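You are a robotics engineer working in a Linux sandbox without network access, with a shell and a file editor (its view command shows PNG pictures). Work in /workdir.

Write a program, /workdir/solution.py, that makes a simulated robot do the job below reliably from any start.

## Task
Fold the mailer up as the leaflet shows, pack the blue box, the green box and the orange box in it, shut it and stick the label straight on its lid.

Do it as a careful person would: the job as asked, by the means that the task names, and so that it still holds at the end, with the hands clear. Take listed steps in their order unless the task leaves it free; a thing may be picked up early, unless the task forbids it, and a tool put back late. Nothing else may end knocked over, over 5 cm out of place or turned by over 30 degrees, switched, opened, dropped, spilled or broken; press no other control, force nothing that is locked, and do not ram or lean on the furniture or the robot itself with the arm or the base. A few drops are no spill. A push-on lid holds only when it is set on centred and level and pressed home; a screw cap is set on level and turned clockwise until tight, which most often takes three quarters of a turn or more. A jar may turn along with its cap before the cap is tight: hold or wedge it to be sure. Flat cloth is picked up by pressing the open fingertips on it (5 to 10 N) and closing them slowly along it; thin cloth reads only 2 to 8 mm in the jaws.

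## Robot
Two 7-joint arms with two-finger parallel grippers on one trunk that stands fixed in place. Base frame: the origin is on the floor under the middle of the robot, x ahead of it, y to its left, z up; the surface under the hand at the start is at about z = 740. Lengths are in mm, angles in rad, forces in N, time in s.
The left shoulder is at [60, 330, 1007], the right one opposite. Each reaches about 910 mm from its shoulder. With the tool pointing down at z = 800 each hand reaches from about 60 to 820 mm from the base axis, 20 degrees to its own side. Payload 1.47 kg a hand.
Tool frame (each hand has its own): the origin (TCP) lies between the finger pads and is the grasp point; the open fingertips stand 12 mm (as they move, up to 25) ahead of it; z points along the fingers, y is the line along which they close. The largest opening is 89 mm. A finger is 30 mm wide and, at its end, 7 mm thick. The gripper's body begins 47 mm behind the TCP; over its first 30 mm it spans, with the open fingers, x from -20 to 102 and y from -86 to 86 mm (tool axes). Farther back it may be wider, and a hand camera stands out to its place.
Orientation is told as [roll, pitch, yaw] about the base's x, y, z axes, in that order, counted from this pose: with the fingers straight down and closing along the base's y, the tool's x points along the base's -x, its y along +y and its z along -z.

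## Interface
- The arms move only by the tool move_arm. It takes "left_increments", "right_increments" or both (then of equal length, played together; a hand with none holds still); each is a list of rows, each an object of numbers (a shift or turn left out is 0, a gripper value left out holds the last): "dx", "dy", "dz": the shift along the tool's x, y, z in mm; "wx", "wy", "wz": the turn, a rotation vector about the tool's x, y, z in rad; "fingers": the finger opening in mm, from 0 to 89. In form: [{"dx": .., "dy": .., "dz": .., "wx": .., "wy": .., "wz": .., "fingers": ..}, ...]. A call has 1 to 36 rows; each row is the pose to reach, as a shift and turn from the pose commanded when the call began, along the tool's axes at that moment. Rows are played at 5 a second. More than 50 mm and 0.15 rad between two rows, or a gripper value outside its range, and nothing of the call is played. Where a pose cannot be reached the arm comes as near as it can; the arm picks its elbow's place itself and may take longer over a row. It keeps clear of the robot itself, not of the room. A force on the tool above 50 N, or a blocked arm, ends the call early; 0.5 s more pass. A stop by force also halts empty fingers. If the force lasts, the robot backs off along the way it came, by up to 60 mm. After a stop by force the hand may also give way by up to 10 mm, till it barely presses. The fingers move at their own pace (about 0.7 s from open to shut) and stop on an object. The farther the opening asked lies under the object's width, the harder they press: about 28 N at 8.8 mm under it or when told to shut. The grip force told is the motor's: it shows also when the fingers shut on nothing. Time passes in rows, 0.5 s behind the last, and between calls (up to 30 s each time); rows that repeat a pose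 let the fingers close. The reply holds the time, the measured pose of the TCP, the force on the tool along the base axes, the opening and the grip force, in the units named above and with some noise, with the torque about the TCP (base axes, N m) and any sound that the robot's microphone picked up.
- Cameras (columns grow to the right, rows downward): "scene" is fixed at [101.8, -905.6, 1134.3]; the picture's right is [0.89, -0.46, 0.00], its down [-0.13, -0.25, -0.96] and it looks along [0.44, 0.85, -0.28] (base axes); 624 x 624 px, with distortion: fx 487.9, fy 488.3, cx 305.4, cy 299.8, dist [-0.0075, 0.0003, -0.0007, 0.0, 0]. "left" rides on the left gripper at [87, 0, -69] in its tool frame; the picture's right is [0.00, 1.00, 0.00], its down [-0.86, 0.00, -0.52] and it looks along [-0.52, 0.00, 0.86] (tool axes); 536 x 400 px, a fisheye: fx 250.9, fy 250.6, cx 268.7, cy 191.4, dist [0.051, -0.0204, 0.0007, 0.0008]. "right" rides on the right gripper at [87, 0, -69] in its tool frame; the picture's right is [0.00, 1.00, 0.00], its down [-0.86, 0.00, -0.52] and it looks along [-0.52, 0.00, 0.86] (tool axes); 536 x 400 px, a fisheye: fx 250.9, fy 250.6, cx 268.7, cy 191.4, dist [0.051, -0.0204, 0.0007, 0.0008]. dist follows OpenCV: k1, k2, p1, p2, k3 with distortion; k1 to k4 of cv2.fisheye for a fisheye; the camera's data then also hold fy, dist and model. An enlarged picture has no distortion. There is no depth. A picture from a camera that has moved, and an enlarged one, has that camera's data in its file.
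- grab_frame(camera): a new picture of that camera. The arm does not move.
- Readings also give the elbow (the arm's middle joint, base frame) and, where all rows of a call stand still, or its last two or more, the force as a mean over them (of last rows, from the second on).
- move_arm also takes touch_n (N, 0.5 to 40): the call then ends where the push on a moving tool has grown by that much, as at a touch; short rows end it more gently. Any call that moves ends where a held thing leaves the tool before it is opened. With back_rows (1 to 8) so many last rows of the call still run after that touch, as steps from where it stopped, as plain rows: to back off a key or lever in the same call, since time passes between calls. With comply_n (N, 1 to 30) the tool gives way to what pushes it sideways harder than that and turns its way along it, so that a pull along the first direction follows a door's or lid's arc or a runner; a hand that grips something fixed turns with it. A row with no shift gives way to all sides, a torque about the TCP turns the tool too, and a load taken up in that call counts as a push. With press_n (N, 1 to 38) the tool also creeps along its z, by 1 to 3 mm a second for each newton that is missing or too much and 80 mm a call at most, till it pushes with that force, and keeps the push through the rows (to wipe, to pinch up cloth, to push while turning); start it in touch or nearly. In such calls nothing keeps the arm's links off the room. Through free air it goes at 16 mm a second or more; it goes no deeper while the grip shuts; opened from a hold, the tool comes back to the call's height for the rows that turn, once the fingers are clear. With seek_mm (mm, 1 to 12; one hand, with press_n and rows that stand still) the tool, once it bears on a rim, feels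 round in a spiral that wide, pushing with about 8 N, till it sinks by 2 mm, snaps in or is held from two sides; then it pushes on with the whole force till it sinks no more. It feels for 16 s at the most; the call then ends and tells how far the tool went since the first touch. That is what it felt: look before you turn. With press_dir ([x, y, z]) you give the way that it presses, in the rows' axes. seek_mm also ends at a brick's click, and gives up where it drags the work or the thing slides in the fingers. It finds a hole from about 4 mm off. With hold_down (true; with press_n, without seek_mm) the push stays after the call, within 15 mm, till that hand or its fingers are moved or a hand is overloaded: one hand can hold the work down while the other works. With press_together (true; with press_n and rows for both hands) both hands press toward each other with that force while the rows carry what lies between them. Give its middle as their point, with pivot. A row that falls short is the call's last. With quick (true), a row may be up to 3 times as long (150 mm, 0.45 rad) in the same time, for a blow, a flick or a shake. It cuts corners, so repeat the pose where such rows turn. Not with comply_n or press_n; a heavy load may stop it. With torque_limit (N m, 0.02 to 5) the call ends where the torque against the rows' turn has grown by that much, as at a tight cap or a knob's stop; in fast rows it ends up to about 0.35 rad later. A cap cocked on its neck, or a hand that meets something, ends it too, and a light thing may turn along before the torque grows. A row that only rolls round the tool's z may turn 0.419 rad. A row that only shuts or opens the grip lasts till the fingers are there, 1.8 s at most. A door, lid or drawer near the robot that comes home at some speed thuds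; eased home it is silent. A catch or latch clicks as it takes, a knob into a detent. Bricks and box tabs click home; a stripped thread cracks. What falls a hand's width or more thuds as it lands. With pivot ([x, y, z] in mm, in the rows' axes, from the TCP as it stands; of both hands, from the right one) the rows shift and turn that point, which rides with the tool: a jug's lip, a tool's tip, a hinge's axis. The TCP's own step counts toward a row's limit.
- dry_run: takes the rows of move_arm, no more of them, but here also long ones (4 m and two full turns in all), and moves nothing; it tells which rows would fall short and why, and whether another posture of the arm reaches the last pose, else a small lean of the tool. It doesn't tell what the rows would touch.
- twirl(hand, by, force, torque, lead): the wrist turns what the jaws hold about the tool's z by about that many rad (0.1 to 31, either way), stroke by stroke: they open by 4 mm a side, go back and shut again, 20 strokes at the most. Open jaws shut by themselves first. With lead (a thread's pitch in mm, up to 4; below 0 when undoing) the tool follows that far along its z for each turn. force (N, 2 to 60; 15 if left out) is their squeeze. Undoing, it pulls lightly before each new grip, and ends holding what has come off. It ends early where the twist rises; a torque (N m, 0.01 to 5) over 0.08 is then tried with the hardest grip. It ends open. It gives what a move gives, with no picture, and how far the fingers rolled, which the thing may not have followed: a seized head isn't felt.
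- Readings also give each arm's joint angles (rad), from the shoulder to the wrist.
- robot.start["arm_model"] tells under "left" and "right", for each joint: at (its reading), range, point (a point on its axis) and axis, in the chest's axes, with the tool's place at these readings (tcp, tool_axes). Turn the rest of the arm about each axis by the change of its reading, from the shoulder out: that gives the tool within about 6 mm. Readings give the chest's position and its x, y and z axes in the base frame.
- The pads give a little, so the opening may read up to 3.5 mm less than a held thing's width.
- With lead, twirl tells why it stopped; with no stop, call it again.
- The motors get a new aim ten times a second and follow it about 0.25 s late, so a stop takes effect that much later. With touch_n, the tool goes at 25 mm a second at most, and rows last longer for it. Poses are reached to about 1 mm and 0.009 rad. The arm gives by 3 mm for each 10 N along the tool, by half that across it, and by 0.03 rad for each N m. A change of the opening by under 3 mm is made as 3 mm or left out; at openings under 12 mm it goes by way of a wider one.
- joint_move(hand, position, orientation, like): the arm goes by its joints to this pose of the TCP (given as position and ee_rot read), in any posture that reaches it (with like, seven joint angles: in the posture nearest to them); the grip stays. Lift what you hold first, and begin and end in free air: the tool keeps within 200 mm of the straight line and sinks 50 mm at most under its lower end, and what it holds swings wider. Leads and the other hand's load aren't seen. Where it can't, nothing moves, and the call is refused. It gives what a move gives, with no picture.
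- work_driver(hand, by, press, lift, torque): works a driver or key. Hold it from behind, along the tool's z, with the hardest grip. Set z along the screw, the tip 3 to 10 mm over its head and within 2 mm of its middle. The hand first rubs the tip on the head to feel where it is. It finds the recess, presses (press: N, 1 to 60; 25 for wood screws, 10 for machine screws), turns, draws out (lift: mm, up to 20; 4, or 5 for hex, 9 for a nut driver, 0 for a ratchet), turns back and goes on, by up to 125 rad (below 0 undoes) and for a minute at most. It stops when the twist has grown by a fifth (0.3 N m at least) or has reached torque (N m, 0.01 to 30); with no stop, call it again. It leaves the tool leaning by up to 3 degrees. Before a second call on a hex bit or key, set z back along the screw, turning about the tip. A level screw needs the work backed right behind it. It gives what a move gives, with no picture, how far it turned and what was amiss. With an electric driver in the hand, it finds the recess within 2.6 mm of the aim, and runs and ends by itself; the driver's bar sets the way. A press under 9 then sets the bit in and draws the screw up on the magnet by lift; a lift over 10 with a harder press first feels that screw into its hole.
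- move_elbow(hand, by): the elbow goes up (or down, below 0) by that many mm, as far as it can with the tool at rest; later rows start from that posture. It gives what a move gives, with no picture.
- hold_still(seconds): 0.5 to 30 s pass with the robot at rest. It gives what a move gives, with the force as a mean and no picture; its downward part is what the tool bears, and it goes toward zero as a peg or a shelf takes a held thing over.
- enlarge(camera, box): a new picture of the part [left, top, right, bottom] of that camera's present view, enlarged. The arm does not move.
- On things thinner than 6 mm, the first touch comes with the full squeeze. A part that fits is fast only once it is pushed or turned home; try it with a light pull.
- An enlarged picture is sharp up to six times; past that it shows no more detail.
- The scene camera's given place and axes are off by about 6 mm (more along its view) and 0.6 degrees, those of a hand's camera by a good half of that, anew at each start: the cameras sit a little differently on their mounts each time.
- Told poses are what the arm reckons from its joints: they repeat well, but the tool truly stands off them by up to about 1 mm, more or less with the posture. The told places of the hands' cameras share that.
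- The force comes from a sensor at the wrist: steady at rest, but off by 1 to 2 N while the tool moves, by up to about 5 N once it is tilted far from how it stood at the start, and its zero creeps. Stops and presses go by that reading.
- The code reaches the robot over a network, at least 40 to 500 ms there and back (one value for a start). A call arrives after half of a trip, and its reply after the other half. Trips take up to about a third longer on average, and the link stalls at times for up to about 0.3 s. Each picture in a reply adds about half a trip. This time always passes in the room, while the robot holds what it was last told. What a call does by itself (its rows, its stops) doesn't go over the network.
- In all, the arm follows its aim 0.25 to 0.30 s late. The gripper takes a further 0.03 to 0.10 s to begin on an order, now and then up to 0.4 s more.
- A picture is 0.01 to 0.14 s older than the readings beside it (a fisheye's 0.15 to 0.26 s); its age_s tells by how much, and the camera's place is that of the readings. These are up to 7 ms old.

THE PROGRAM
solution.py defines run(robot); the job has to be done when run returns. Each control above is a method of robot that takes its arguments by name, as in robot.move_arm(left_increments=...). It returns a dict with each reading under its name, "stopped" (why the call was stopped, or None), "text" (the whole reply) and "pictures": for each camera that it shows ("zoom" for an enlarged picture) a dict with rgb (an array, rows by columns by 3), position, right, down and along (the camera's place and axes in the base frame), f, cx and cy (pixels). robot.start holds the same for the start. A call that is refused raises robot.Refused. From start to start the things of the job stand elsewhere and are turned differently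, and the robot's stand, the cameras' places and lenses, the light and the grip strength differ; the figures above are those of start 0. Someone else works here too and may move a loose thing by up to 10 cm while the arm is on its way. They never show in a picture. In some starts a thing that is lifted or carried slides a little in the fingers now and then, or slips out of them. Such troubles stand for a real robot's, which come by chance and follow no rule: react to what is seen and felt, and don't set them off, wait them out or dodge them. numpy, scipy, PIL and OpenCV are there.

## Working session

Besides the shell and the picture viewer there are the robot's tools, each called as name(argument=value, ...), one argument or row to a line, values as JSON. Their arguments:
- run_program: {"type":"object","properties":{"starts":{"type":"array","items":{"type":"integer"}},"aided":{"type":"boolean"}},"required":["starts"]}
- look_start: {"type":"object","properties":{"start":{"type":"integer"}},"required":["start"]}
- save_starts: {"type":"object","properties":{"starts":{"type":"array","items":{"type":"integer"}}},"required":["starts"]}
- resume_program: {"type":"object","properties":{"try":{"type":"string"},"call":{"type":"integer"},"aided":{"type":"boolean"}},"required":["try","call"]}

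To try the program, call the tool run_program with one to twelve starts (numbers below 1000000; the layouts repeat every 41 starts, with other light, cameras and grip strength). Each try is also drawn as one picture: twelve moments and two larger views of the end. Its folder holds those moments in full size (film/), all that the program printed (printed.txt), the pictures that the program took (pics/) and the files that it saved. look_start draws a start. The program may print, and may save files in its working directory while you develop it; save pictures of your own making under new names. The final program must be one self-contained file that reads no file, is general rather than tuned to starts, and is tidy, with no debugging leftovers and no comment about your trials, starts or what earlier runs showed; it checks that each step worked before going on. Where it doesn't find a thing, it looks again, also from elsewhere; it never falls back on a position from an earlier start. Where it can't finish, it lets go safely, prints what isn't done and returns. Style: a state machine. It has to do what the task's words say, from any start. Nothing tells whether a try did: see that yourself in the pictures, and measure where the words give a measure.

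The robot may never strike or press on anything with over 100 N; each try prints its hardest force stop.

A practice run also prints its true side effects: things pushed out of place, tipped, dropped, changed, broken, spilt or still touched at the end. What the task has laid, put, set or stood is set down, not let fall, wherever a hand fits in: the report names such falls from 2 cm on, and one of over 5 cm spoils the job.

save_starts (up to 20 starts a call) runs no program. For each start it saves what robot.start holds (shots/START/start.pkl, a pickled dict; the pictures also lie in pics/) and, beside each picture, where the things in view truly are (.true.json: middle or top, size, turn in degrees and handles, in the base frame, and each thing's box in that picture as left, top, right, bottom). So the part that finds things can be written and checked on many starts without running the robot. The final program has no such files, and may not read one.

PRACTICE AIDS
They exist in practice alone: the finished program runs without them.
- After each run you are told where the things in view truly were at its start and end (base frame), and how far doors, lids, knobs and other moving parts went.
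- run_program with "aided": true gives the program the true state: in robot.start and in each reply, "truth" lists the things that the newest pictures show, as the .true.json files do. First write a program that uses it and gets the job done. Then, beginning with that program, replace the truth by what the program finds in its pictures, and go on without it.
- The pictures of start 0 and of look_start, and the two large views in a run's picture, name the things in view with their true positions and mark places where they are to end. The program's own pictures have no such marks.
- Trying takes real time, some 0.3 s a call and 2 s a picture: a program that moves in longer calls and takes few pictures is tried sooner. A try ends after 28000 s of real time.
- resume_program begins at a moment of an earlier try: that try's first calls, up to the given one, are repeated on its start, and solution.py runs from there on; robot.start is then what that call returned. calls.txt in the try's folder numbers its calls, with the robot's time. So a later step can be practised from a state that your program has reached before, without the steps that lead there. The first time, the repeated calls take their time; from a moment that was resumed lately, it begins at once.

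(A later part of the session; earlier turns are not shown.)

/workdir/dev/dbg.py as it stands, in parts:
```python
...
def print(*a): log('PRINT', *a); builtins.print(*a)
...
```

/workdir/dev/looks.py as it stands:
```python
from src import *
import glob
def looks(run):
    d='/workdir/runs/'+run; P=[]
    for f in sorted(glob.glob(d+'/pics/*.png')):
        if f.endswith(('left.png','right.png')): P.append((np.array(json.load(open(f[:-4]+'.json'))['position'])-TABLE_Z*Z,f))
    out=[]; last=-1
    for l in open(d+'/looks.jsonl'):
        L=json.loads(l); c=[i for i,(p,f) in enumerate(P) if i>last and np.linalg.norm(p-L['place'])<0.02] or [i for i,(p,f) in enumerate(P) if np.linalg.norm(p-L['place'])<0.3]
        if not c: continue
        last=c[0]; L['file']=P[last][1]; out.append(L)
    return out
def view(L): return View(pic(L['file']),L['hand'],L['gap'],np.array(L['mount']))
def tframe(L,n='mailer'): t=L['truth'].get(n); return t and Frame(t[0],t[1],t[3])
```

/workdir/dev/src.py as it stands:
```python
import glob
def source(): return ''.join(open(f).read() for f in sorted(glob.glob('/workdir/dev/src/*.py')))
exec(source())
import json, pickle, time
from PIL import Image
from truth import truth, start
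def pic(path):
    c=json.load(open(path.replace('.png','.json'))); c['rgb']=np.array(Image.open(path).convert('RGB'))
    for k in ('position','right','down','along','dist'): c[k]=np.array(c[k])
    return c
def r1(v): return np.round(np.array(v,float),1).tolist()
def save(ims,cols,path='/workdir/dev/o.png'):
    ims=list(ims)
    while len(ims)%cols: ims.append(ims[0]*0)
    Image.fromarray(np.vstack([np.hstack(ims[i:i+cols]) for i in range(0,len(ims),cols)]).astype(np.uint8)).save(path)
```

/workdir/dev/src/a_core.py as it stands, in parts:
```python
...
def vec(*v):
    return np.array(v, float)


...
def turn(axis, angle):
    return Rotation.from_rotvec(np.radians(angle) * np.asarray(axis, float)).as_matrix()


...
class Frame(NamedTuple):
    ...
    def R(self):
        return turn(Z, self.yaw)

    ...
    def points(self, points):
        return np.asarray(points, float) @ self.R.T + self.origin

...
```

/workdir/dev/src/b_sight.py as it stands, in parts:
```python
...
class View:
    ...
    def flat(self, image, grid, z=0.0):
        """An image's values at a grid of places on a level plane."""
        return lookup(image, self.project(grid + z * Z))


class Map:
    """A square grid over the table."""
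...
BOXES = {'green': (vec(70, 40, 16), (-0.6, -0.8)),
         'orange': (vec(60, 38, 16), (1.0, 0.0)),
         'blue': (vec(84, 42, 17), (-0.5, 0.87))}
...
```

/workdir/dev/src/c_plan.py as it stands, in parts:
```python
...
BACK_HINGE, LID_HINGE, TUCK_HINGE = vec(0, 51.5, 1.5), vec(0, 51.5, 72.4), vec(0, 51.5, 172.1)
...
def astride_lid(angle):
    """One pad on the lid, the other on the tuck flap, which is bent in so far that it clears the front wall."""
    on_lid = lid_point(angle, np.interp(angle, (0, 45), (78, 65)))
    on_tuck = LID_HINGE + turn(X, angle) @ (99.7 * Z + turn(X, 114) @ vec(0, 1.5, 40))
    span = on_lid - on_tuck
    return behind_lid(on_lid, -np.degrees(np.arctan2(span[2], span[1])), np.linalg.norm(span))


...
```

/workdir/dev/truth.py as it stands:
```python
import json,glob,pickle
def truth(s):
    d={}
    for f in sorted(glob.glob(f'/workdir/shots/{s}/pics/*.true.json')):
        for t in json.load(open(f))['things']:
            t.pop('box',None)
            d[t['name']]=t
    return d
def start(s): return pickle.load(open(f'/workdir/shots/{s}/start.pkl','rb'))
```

```bash
cd /workdir && grep -n "shut:\|^## " runs/066_start24/trace.txt | tail -62 | cut -c1-210
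```

```text
606:#584 t1309 m shut:1576 l* p[0.2, -51.4, 91.2] F[1, -1, 1] g69.5/0 r p[118.7, 22.9, 72.4] F[0, -3, 14] g31.9/6
607:#585 t1310 m shut:1577 l* p[0.1, -52.0, 131.9] F[0, 0, 0] g69.5/0 r p[118.6, 22.9, 72.4] F[0, -3, 14] g31.9/6
608:#586 t1312 m shut:1578 l p[-0.2, -50.9, 131.8] F[0, 0, 0] g69.5/0 r* p[168.1, 22.3, 140.8] F[0, -2, 0] g29.6/0
609:#587 t1313 m shut:1579 l* p[0.1, -50.9, 131.9] F[0, 0, 0] g0.0/22 r p[168.1, 22.4, 140.9] F[0, -2, 1] g29.6/0
610:#588 t1321 m shut:1580 l* p[0.1, -37.9, 175.6] F[1, 0, 0] g0.0/22 r p[168.0, 22.4, 140.9] F[0, -2, 1] g29.6/0
616:## look #594 True 0.60 209 err [1.7, -0.4, -1.4]  bw=91 fw=91 lbe=90 lfe=90 liw=90 llw=94 low=90 lwt=90 lid=54 tf=44
617:## agree 0.96 of 663
618:## agree -0.94 of 1385
619:##   agree -0.94 of 1385
620:## agree -0.98 of 43
621:##   agree -0.98 of 43
625:## look #598 True 0.63 215 err [-0.5, -0.2, -0.6]  bw=91 fw=91 lbe=90 lfe=90 liw=90 llw=94 low=90 lwt=90 lid=54 tf=44
626:## agree 0.97 of 1971
627:## agree -0.97 of 926
628:##   agree -0.97 of 926
629:## agree -0.98 of 41
630:##   agree -0.98 of 41
634:## look #602 True 0.81 247 err [-1.2, 0.7, -0.6]  fw=91 lbe=90 lfe=90 liw=90 llw=94 low=90 lwt=90 lid=54 rlw=94 tf=44
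635:## agree 1.00 of 3372
636:## agree -0.94 of 312
637:##   agree -0.94 of 312
638:## agree -0.75 of 3
639:##   agree -0.75 of 3
640:## shut the lid #569-603 t1344 F15 fw=91 lbe=90 lfe=90 liw=90 llw=94 low=90 lwt=90 lid=54 rlw=94 tf=44 [460, 29, -90]
641:## PRINT Trying to shut the lid: the fold has not taken.
647:## look #609 False 0.56 29 err [-1.2, 0.7, -0.6]  fw=91 lbe=90 lfe=90 liw=90 llw=94 low=90 lwt=90 lid=54 rlw=94 tf=44
648:##   look #609 False 0.56 29 [-1.2, 0.7, -0.6]  
653:## look #614 True 0.52 69 err [-21.0, -22.2, -22.9]  fw=91 lfe=90 liw=90 llw=94 low=90 lwt=90 lid=54 rlw=94 rwt=94 tf=44
654:##   look #614 True 0.52 69 [-21.0, -22.2, -22.9]  
658:#618 t1381 j shut:1567 l p[-329.5, -245.4, 340.3] F[0, 1, 0] g88.9/0 r* p[176.2, 22.4, 319.5] F[0, -1, 0] g88.9/0
659:#619 t1383 m shut:1567 l p[-329.3, -245.7, 340.4] F[0, 0, 0] g88.9/0 r* p[177.3, 21.8, 116.8] F[0, -1, 1] g29.6/0
660:#620 t1384 m shut:1568 l p[-330.6, -246.4, 340.4] F[0, 0, 0] g88.9/0 r* p[119.0, 22.3, 79.9] F[1, -2, 1] g30.0/0
661:#621 t1386 m shut:1569 l p[-330.1, -246.3, 340.5] F[0, 0, 0] g88.9/0 r* p[118.1, 22.3, 72.0] F[6, -4, 15] g31.9/5
662:#622 t1391 m shut:1574 l* p[0.9, 40.8, 251.5] F[0, 0, 0] g35.7/0 r p[117.9, 22.5, 72.1] F[4, -3, 15] g31.9/7
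663:#623 t1394 m shut:1576 l* p[0.1, 39.8, 187.0] F[0, 0, 0] g38.8/0 r p[117.8, 22.6, 72.1] F[4, -3, 15] g31.9/7
664:#624 t1398 m shut:1576 l* p[-0.3, -36.2, 111.5] F[2, 0, 2] g42.2/0 r p[117.8, 22.6, 72.1] F[4, -3, 14] g31.9/7
665:#625 t1401 m shut:1576 l* p[0.2, -45.9, 100.8] F[-1, 2, 14] g73.3/6 r p[117.6, 22.6, 72.1] F[3, -3, 13] g31.5/6
666:#626 t1403 m shut:1577 l* p[0.1, -50.4, 132.4] F[0, 0, 0] g70.3/0 r p[117.6, 22.6, 72.2] F[3, -3, 14] g31.9/7
667:#627 t1404 m shut:1578 l p[-0.2, -50.2, 132.2] F[0, 0, 0] g70.3/0 r* p[144.2, 21.1, 122.5] F[1, -2, 0] g28.9/0 stopped in row 3 (right hand): the held thing left the tool; the commanded pose is now the meas
668:#628 t1405 m shut:1578 l* p[0.3, -50.7, 132.5] F[0, 0, 0] g70.3/0 r* p[168.9, 22.5, 140.4] F[0, -2, 1] g28.9/0
669:#629 t1408 m shut:1579 l* p[0.6, -52.1, 131.9] F[0, 1, 0] g0.0/22 r p[168.5, 22.5, 140.4] F[0, -2, 1] g28.9/0
670:#630 t1415 m shut:1580 l* p[-0.5, -38.2, 175.6] F[0, 0, 0] g0.0/22 r p[168.4, 22.5, 140.5] F[0, -2, 1] g28.9/0
677:## look #637 True 0.63 185 err [0.9, 0.2, -1.0]  bw=91 fw=91 lbe=90 lfe=90 liw=90 llw=94 low=90 lwt=90 lid=54 tf=44
678:## agree 0.96 of 646
679:## agree -0.94 of 1397
680:##   agree -0.94 of 1397
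681:## agree -0.98 of 54
682:##   agree -0.98 of 54
686:## look #641 True 0.64 139 err [96.8, -16.9, -16.2]  bw=91 fw=91 lbe=90 lfe=90 liw=90 llw=94 low=90 lwt=90 lid=54 tf=44
687:##   look #641 True 0.64 139 [96.8, -16.9, -16.2]  
688:## agree 0.97 of 2684
689:## agree 0.71 of 773
690:## agree 0.98 of 52
691:## shut the lid #605-642 t1435 F17 bw=91 fw=91 lbe=90 lfe=90 liw=90 llw=94 low=90 lwt=90 lid=54 tf=44 [470, 38, -93]
695:## look #646 True 0.65 143 err [-0.9, 0.1, -0.4]  bw=91 fw=91 lfe=90 liw=90 llw=94 lwt=90 lid=54 rlw=94 rwt=94 tf=44
713:##   held right seen [1.2, -0.6] 0.6 true [1.5, -0.9, 57.3] -0.5 grip [0.7, 0.7, -0.0] [-1, 1, 0]
729:## stick the label on #642-681 t1535 F14 fw=91 lfe=90 liw=91 llw=94 lwt=88 lid=54 rfe=90 rlw=94 rwt=93 tf=31 [471, 38, -93]
735:## look #687 True 0.57 51 err [-25.6, -21.4, -26.7]  fw=91 lbe=90 lfe=90 liw=91 llw=94 low=90 lwt=88 lid=54 rlw=94 tf=31
736:##   look #687 True 0.57 51 [-25.6, -21.4, -26.7]  
752:## PRINT Not done: the label does not lie straight in its place.
753:## inspect the label #681-706 t1594 F1 llw=94 lwt=88 [471, 38, -93]
754:## END t1594 #706 {'blue': [51, 0, 11, -89], 'green': [-54, 0, 11, 89], 'orange': [-1, 0, 11, -91], 'label': [19, 11, 102, -2]}
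```

```bash
cd /workdir && grep -h "shut:" runs/066_start{0,2,3,5,6,7,8,10,21}/trace.txt | cut -c1-150 | awk '{print}' | grep -v "joint\| j " | awk 'NR<=60' | grep "l\*" | head -40; cat dev/g2.py | head -70
```

```text
#565 t1212 m shut:1574 l* p[-0.3, 39.9, 251.5] F[0, 0, -1] g36.3/0 r p[119.4, 22.3, 73.3] F[2, -3, 14] g31.7/5
#566 t1216 m shut:1576 l* p[-0.0, 38.9, 187.9] F[0, -1, 3] g40.0/1 r p[119.3, 22.5, 73.3] F[2, -3, 14] g31.7/6
#567 t1220 m shut:1576 l* p[0.6, -36.7, 111.0] F[1, 0, 2] g44.9/4 r p[119.2, 22.8, 73.2] F[2, -3, 14] g31.7/5
#568 t1222 m shut:1576 l* p[0.3, -50.8, 91.8] F[-1, 0, 2] g70.4/1 r p[119.2, 22.9, 73.2] F[2, -2, 14] g31.7/5
#569 t1223 m shut:1577 l* p[0.2, -50.9, 130.9] F[0, -1, -1] g70.0/0 r p[119.2, 22.9, 73.2] F[2, -3, 14] g31.7/6
#571 t1227 m shut:1579 l* p[-0.2, -50.4, 131.0] F[0, -1, -1] g0.0/23 r p[168.6, 21.9, 140.2] F[0, 0, 0] g29.7/0
#572 t1234 m shut:1580 l* p[-0.1, -37.6, 174.6] F[0, 0, -1] g0.0/23 r p[168.6, 22.0, 140.2] F[0, 0, 0] g29.7/0
#558 t1268 m shut:1574 l* p[-0.1, 39.9, 250.9] F[0, 0, 0] g36.0/0 r p[118.7, 21.8, 73.4] F[2, -4, 14] g31.9/6
#559 t1272 m shut:1576 l* p[-0.0, 39.0, 188.1] F[0, -1, 3] g40.1/1 r p[118.7, 21.9, 73.4] F[2, -4, 13] g31.9/6
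#560 t1276 m shut:1576 l* p[0.9, -36.7, 112.8] F[0, -1, 3] g43.2/3 r p[118.6, 22.3, 73.7] F[1, -3, 13] g31.9/6
#561 t1278 m shut:1576 l* p[-0.3, -50.7, 92.3] F[0, 1, 1] g70.1/1 r p[118.6, 22.3, 73.7] F[1, -3, 13] g31.9/7
#562 t1279 m shut:1577 l* p[-0.3, -50.7, 132.4] F[-1, 0, 0] g69.6/0 r p[118.6, 22.3, 73.7] F[1, -3, 13] g31.9/6
#564 t1283 m shut:1579 l* p[-0.4, -51.0, 131.6] F[0, 0, 0] g0.0/23 r p[168.5, 21.2, 139.9] F[0, -1, -2] g29.5/0
#565 t1291 m shut:1580 l* p[-1.2, -37.7, 175.3] F[-2, 1, 0] g0.0/23 r p[168.4, 21.5, 139.9] F[0, -1, -1] g29.5/0
#590 t1199 m shut:1574 l* p[0.8, 40.9, 251.4] F[0, 1, 0] g35.6/0 r p[118.9, 23.0, 73.5] F[2, -3, 14] g32.0/6
#591 t1203 m shut:1576 l* p[0.4, 38.3, 188.2] F[0, 1, 4] g39.2/1 r p[118.9, 23.0, 73.5] F[2, -2, 15] g32.0/6
#592 t1206 m shut:1576 l* p[1.1, -37.3, 112.5] F[0, 0, 4] g43.6/4 r p[118.8, 23.2, 73.4] F[2, -2, 15] g32.0/7
#593 t1209 m shut:1576 l* p[0.8, -51.7, 92.3] F[-1, 2, 2] g70.0/1 r p[118.8, 23.2, 73.4] F[2, -3, 15] g32.0/6
#594 t1210 m shut:1577 l* p[1.2, -51.8, 131.3] F[0, 1, 0] g69.7/0 r p[118.8, 23.2, 73.4] F[3, -3, 15] g32.0/6
#596 t1213 m shut:1579 l* p[0.8, -51.5, 131.5] F[0, 1, 0] g0.0/22 r p[168.3, 22.4, 140.7] F[0, 0, 0] g29.5/0
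#597 t1220 m shut:1580 l* p[0.1, -38.6, 175.6] F[0, 1, 0] g0.0/22 r p[168.3, 22.5, 140.7] F[0, -1, 0] g29.5/0
#593 t1492 m shut:1574 l* p[-1.3, 39.8, 251.6] F[-1, 1, 1] g35.6/0 r p[119.3, 22.8, 74.2] F[1, -3, 16] g32.0/7
#594 t1496 m shut:1576 l* p[0.4, 39.7, 187.8] F[-1, 0, 5] g39.3/0 r p[119.4, 22.9, 74.1] F[1, -3, 15] g32.0/7
#595 t1501 m shut:1576 l* p[0.0, -36.0, 111.3] F[0, 0, 3] g43.9/4 r p[119.4, 23.1, 74.1] F[1, -2, 15] g32.0/7
#596 t1504 m shut:1576 l* p[0.2, -50.1, 91.7] F[0, 1, 3] g70.5/1 r p[119.4, 23.1, 74.1] F[0, -2, 15] g32.0/6
#597 t1505 m shut:1577 l* p[-0.4, -50.9, 130.6] F[-1, 1, 1] g70.5/0 r p[119.4, 23.2, 74.1] F[1, -3, 16] g32.0/7
#599 t1509 m shut:1579 l* p[-0.2, -50.4, 130.8] F[-1, 1, 1] g0.0/23 r p[169.3, 21.9, 139.9] F[-1, 0, 0] g29.6/0
#600 t1517 m shut:1580 l* p[0.2, -37.3, 175.3] F[-1, 1, 0] g0.0/23 r p[169.3, 22.1, 140.0] F[-1, 0, 1] g29.6/0
#548 t1149 m shut:1574 l* p[-0.7, 41.0, 251.8] F[0, 1, 1] g35.5/0 r p[118.5, 22.0, 73.2] F[1, -2, 11] g32.4/6
#549 t1153 m shut:1576 l* p[0.4, 38.7, 187.7] F[0, 1, 4] g39.1/2 r p[118.5, 22.1, 73.2] F[0, -1, 11] g32.4/5
#550 t1156 m shut:1576 l* p[0.8, -36.9, 112.7] F[0, -1, 4] g43.7/2 r p[118.5, 22.2, 73.2] F[1, -2, 11] g32.4/6
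#551 t1159 m shut:1576 l* p[0.9, -51.6, 92.4] F[-1, 1, 3] g70.8/1 r p[118.5, 22.3, 73.2] F[1, -1, 11] g32.4/6
#552 t1160 m shut:1577 l* p[0.1, -52.0, 131.0] F[0, 1, 0] g70.3/0 r p[118.5, 22.3, 73.2] F[1, -2, 11] g32.4/6
#554 t1163 m shut:1579 l* p[0.6, -51.3, 131.7] F[-1, 1, 0] g0.0/20 r p[168.2, 21.3, 140.1] F[-1, 1, -2] g30.5/0
#555 t1170 m shut:1580 l* p[0.3, -37.2, 175.4] F[0, 1, 0] g0.0/20 r p[168.1, 21.3, 140.1] F[0, 1, -2] g30.5/0
#578 t1255 m shut:1574 l* p[-1.1, 40.3, 250.8] F[0, 1, -1] g35.6/0 r p[118.2, 22.2, 73.7] F[1, -3, 15] g32.0/6
#579 t1259 m shut:1576 l* p[0.4, 39.8, 187.7] F[0, 0, 3] g39.1/1 r p[118.1, 22.4, 73.7] F[1, -2, 15] g32.0/6
from src import *
import geo
NAME={'front':'fw','back':'bw','lid':'lid','tuck':'tf'}
for h in 'rl':
    for a,b in (('front ear','fe'),('back ear','be'),('wing','lw'),('outer','ow'),('top','wt'),('inner','iw')): NAME[{'r':'right ','l':'left '}[h]+a]=h+b
def chk(q,ang,other=None,lim=8,skip=()): return geo.check(tuple(q),{NAME.get(k,k):v for k,v in ang.items()},other and tuple(other),lim,skip)
def apart(a,b):
    A=np.vstack(list(geo.hand(tuple(a)).values()))[::2]; B=np.vstack(list(geo.hand(tuple(b)).values()))[::2]
    return round(geo.cKDTree(A).query(B)[0].min())
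```

```bash
cd /workdir && sed -n 596,606p runs/066_start24/trace.txt | cut -c1-200; for s in 0 2 3 5 6 7 8 10 21 24; do echo -n "$s "; grep "shut:1576" runs/066_start$s/trace.txt | head -3 | awk '{printf "%s%s%s %s%s%s %s | ", $6,$7,$8,$9,$10,$11,$12}'; grep "left wing #" runs/066_start$s/log.txt | grep -o "[lr]lw=[0-9]*\|tf=[0-9]*\|lid=[0-9-]*\|fw=[0-9]*\|bw=[0-9]*" | tr '\n' ' '; grep "## look" runs/066_start$s/trace.txt | awk -v n=$(grep "shut:1567" runs/066_start$s/trace.txt | head -1 | cut -d' ' -f1 | tr -d '#') '{k=substr($3,2)+0; if (k<n) l=$0} END{print substr(l, index(l,"err"), 26)}'; done
cd dev; python - <<'E'
from src import *
for a in (0,20,40,45,50,53,56,59,62,65,68,72):
    q=astride_lid(a); R=turn(X,a); tip=LID_HINGE+R@(99.7*Z+turn(X,114)@vec(0,1.5,64)); on=LID_HINGE+R@(99.7*Z+turn(X,114)@vec(0,1.5,40))
    print(a,r1(q.p),round(q.gap,1),'lean',round(np.degrees(np.arctan2(-q.R[1,2],-q.R[2,2]))),'tuck tip',r1(tip),'pad',r1(on),'lid edge',r1(LID_HINGE+R@(99.7*Z)))
E
```

```text
#574 t1282 m retire:1198 l* p[-106.3, 30.0, 319.6] F[0, 0, 0] g88.9/0 r p[484.9, -48.3, 339.8] F[0, -1, 0] g88.9/0
#575 t1284 j retire:1198 l* p[-413.3, -82.1, 340.5] F[0, 0, 0] g88.9/0 r p[484.9, -48.3, 339.9] F[1, -1, 0] g88.9/0
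#576 t1286 m retire:1198 l* p[-414.5, -83.2, 339.2] F[0, 0, 0] g88.9/0 r p[484.9, -48.3, 339.9] F[1, -1, 0] g88.9/0
#577 t1289 m shut:1567 l p[-414.4, -83.2, 339.1] F[0, 0, 0] g88.9/0 r* p[176.5, 21.6, 115.6] F[0, -2, 1] g29.6/0
#578 t1291 m shut:1568 l p[-414.7, -83.3, 339.1] F[0, 0, 0] g88.9/0 r* p[118.8, 22.6, 80.4] F[0, -2, 1] g29.6/0
#579 t1292 m shut:1569 l p[-414.5, -83.4, 339.2] F[0, 0, 0] g88.9/0 r* p[118.7, 22.6, 72.4] F[0, -4, 15] g31.9/6
#580 t1297 j shut:1574 l* p[-0.2, 40.4, 319.3] F[0, 0, 0] g88.9/0 r p[118.6, 22.8, 72.4] F[0, -4, 14] g31.9/7
#581 t1299 m shut:1574 l* p[-0.4, 40.9, 251.8] F[0, 0, 0] g35.7/0 r p[118.6, 22.8, 72.4] F[0, -4, 14] g31.9/5
#582 t1302 m shut:1576 l* p[0.1, 39.1, 186.7] F[0, 0, 0] g38.8/0 r p[118.6, 22.8, 72.4] F[0, -4, 14] g31.9/6
#583 t1306 m shut:1576 l* p[-0.2, -36.0, 111.5] F[0, 0, 0] g41.4/0 r p[118.6, 22.9, 72.4] F[0, -3, 14] g31.9/6
#584 t1309 m shut:1576 l* p[0.2, -51.4, 91.2] F[1, -1, 1] g69.5/0 r p[118.7, 22.9, 72.4] F[0, -3, 14] g31.9/6
0 p[-0.0,38.9,187.9] F[0,-1,3] g40.0/1 | p[0.6,-36.7,111.0] F[1,0,2] g44.9/4 | p[0.3,-50.8,91.8] F[-1,0,2] g70.4/1 | fw=90 llw=95 rlw=96 tf=51 err [0.5, 0.9, -0.1]  fw=9
2 p[-0.0,39.0,188.1] F[0,-1,3] g40.1/1 | p[0.9,-36.7,112.8] F[0,-1,3] g43.2/3 | p[-0.3,-50.7,92.3] F[0,1,1] g70.1/1 | fw=90 llw=94 rlw=95 tf=50 err [-1.3, -0.0, 0.2]  fw=
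3 p[0.4,38.3,188.2] F[0,1,4] g39.2/1 | p[1.1,-37.3,112.5] F[0,0,4] g43.6/4 | p[0.8,-51.7,92.3] F[-1,2,2] g70.0/1 | fw=90 llw=95 rlw=93 tf=50 err [-0.2, 0.6, -0.4]  fw=
5 p[0.4,39.7,187.8] F[-1,0,5] g39.3/0 | p[0.0,-36.0,111.3] F[0,0,3] g43.9/4 | p[0.2,-50.1,91.7] F[0,1,3] g70.5/1 | fw=90 llw=96 rlw=96 tf=49 err [-0.5, 0.9, 0.1]  fw=9
6 p[0.4,38.7,187.7] F[0,1,4] g39.1/2 | p[0.8,-36.9,112.7] F[0,-1,4] g43.7/2 | p[0.9,-51.6,92.4] F[-1,1,3] g70.8/1 | fw=90 llw=95 rlw=93 tf=50 err [-0.8, -0.2, -0.2]  fw
7 p[0.4,39.8,187.7] F[0,0,3] g39.1/1 | p[0.7,-36.6,110.9] F[1,-1,3] g43.9/3 | p[0.6,-50.7,91.0] F[1,2,2] g69.9/1 | fw=90 llw=93 rlw=94 tf=50 err [0.5, 0.7, 0.4]  fw=90
8 p[0.5,39.1,187.9] F[0,-1,4] g39.3/1 | p[0.6,-36.7,112.6] F[2,-1,3] g43.9/4 | p[0.4,-51.0,92.5] F[0,0,2] g70.5/1 | fw=90 llw=95 rlw=94 tf=51 err [-0.9, 0.5, 0.3]  fw=9
10 p[0.1,38.6,188.0] F[-1,-1,3] g40.0/1 | p[0.1,-36.9,112.2] F[1,-1,3] g43.5/3 | p[-0.1,-51.0,91.7] F[0,1,2] g70.7/1 | fw=90 llw=93 rlw=94 tf=50 err [1.5, 0.1, -0.3]  fw=9
21 p[-0.7,38.5,187.4] F[0,-1,4] g39.6/1 | p[-0.6,-36.8,111.4] F[-1,-1,2] g42.8/4 | p[0.3,-51.1,91.6] F[-1,-1,2] g69.5/0 | fw=90 llw=94 rlw=93 tf=51 err [0.2, 1.4, 0.2]  fw=90
24 p[-0.1,38.5,188.0] F[1,0,3] g39.5/1 | p[0.2,-36.0,111.4] F[2,1,2] g44.8/4 | p[0.3,-50.8,90.8] F[0,-1,2] g71.1/0 | fw=90 llw=95 rlw=94 tf=51 err [-0.3, 0.7, 0.3]  fw=9
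0 [-0.0, 37.8, 177.4] 39.2 lean 10 tuck tip [0.0, -7.6, 147.4] pad [0.0, 14.3, 157.2] lid edge [0.0, 51.5, 172.1]
20 [-0.0, 7.1, 163.9] 40.6 lean -2 tuck tip [0.0, -29.7, 122.7] pad [0.0, -12.4, 139.4] lid edge [0.0, 17.4, 166.1]
40 [-0.0, -16.7, 141.7] 42.8 lean -15 tuck tip [0.0, -42.0, 91.9] pad [0.0, -31.5, 113.5] lid edge [0.0, -12.6, 148.8]
45 [-0.0, -21.3, 135.1] 43.4 lean -18 tuck tip [0.0, -43.3, 83.7] pad [0.0, -34.7, 106.1] lid edge [0.0, -19.0, 142.9]
50 [-0.0, -26.5, 128.6] 43.4 lean -23 tuck tip [0.0, -44.0, 75.4] pad [0.0, -37.3, 98.4] lid edge [0.0, -24.9, 136.5]
53 [-0.0, -29.3, 124.4] 43.4 lean -26 tuck tip [0.0, -44.0, 70.4] pad [0.0, -38.6, 93.8] lid edge [0.0, -28.1, 132.4]
56 [-0.0, -31.9, 120.1] 43.4 lean -29 tuck tip [0.0, -43.7, 65.4] pad [0.0, -39.6, 89.0] lid edge [0.0, -31.2, 128.2]
59 [-0.0, -34.3, 115.7] 43.4 lean -32 tuck tip [0.0, -43.2, 60.4] pad [0.0, -40.3, 84.2] lid edge [0.0, -34.0, 123.7]
62 [-0.0, -36.4, 111.1] 43.4 lean -35 tuck tip [0.0, -42.5, 55.5] pad [0.0, -40.8, 79.4] lid edge [0.0, -36.5, 119.2]
65 [-0.0, -38.4, 106.5] 43.4 lean -38 tuck tip [0.0, -41.5, 50.6] pad [0.0, -41.1, 74.6] lid edge [0.0, -38.9, 114.5]
68 [-0.0, -40.0, 101.7] 43.4 lean -41 tuck tip [0.0, -40.2, 45.7] pad [0.0, -41.0, 69.7] lid edge [0.0, -40.9, 109.7]
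72 [-0.0, -41.8, 95.3] 43.4 lean -45 tuck tip [0.0, -38.1, 39.4] pad [0.0, -40.6, 63.3] lid edge [0.0, -43.3, 103.2]
```

```bash
cd /workdir/dev && cat > t1.py <<'E'
from looks import *
for s in (0,2,3,5,6,7,8,10,21,24):
    Ls=[L for L in looks('066_start%d'%s) if 'fold_tuck' in L['by'] or 'fold_wing' in L['by'] or 'pack' in L['by'] and 'locate' in L['by']]
    out=[]
    for L in Ls:
        v=view(L); f=tframe(L); area=Map(-84,85,-48,49,2); g=f.points(area.grid)
        c=[]
        for name,(size,hue) in BOXES.items():
            im=v.flat(v.valid*(hue[0]*v.red+hue[1]*v.blue),g,20)
            c.append('/'.join(str(int((im>l).sum()*4)) for l in (0.35,0.45)))
        out.append(' '.join(c))
    print(s,' | '.join(out[:6]))
E
python t1.py
```

```text
0 0/0 0/0 0/0 | 0/0 4/0 1356/716 | 1292/788 0/0 1300/668 | 1704/1016 1764/1288 628/132 | 1756/1340 1840/1500 1012/348 | 1664/1136 1760/1344 752/172
2 0/0 4/0 0/0 | 0/0 0/0 1188/700 | 1292/756 0/0 1260/680 | 1636/1096 1900/1488 568/228 | 1736/1240 1960/1512 812/360 | 1732/1096 1924/1528 572/240
3 0/0 0/0 0/0 | 0/0 0/0 1100/528 | 896/372 0/0 992/492 | 1640/964 2020/1476 556/204 | 1716/1176 1884/1420 1248/764 | 1660/964 2020/1456 504/264
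5 0/0 160/0 0/0 | 0/0 0/0 844/308 | 796/212 0/0 968/312 | 1524/916 1724/1224 780/248 | 1704/1232 1952/1488 992/504 | 1684/1088 1836/1364 724/376
6 0/0 0/0 0/0 | 0/0 0/0 1100/532 | 1092/412 0/0 1152/548 | 1868/1308 1940/1516 644/248 | 1868/1428 1976/1584 1068/520 | 1844/1368 1980/1488 640/288
7 0/0 0/0 0/0 | 0/0 0/0 1128/552 | 1176/624 0/0 1308/648 | 1800/1160 1980/1564 500/140 | 1688/1172 2104/1600 1044/504 | 1784/1056 1952/1552 492/140
8 0/0 0/0 0/0 | 0/0 0/0 900/320 | 1052/448 0/0 916/372 | 1800/1156 1900/1552 472/96 | 1800/1148 1964/1552 856/300 | 1788/1056 1884/1464 508/92
10 0/0 0/0 0/0 | 0/0 0/0 0/0 | 0/0 0/0 888/368 | 960/372 0/0 864/324 | 1812/1024 1908/1484 592/176 | 1556/1104 1960/1400 932/444
21 0/0 0/0 0/0 | 0/0 0/0 1280/712 | 1372/888 0/0 1216/672 | 1720/1136 2016/1596 572/208 | 1892/1432 2112/1608 1032/556 | 1836/1284 2084/1620 676/316
24 0/0 0/0 0/0 | 0/0 0/0 732/184 | 1212/620 0/0 704/188 | 1956/1212 1872/1524 480/52 | 1852/1392 2224/1676 924/428 | 2016/1276 1944/1572 508/80
```

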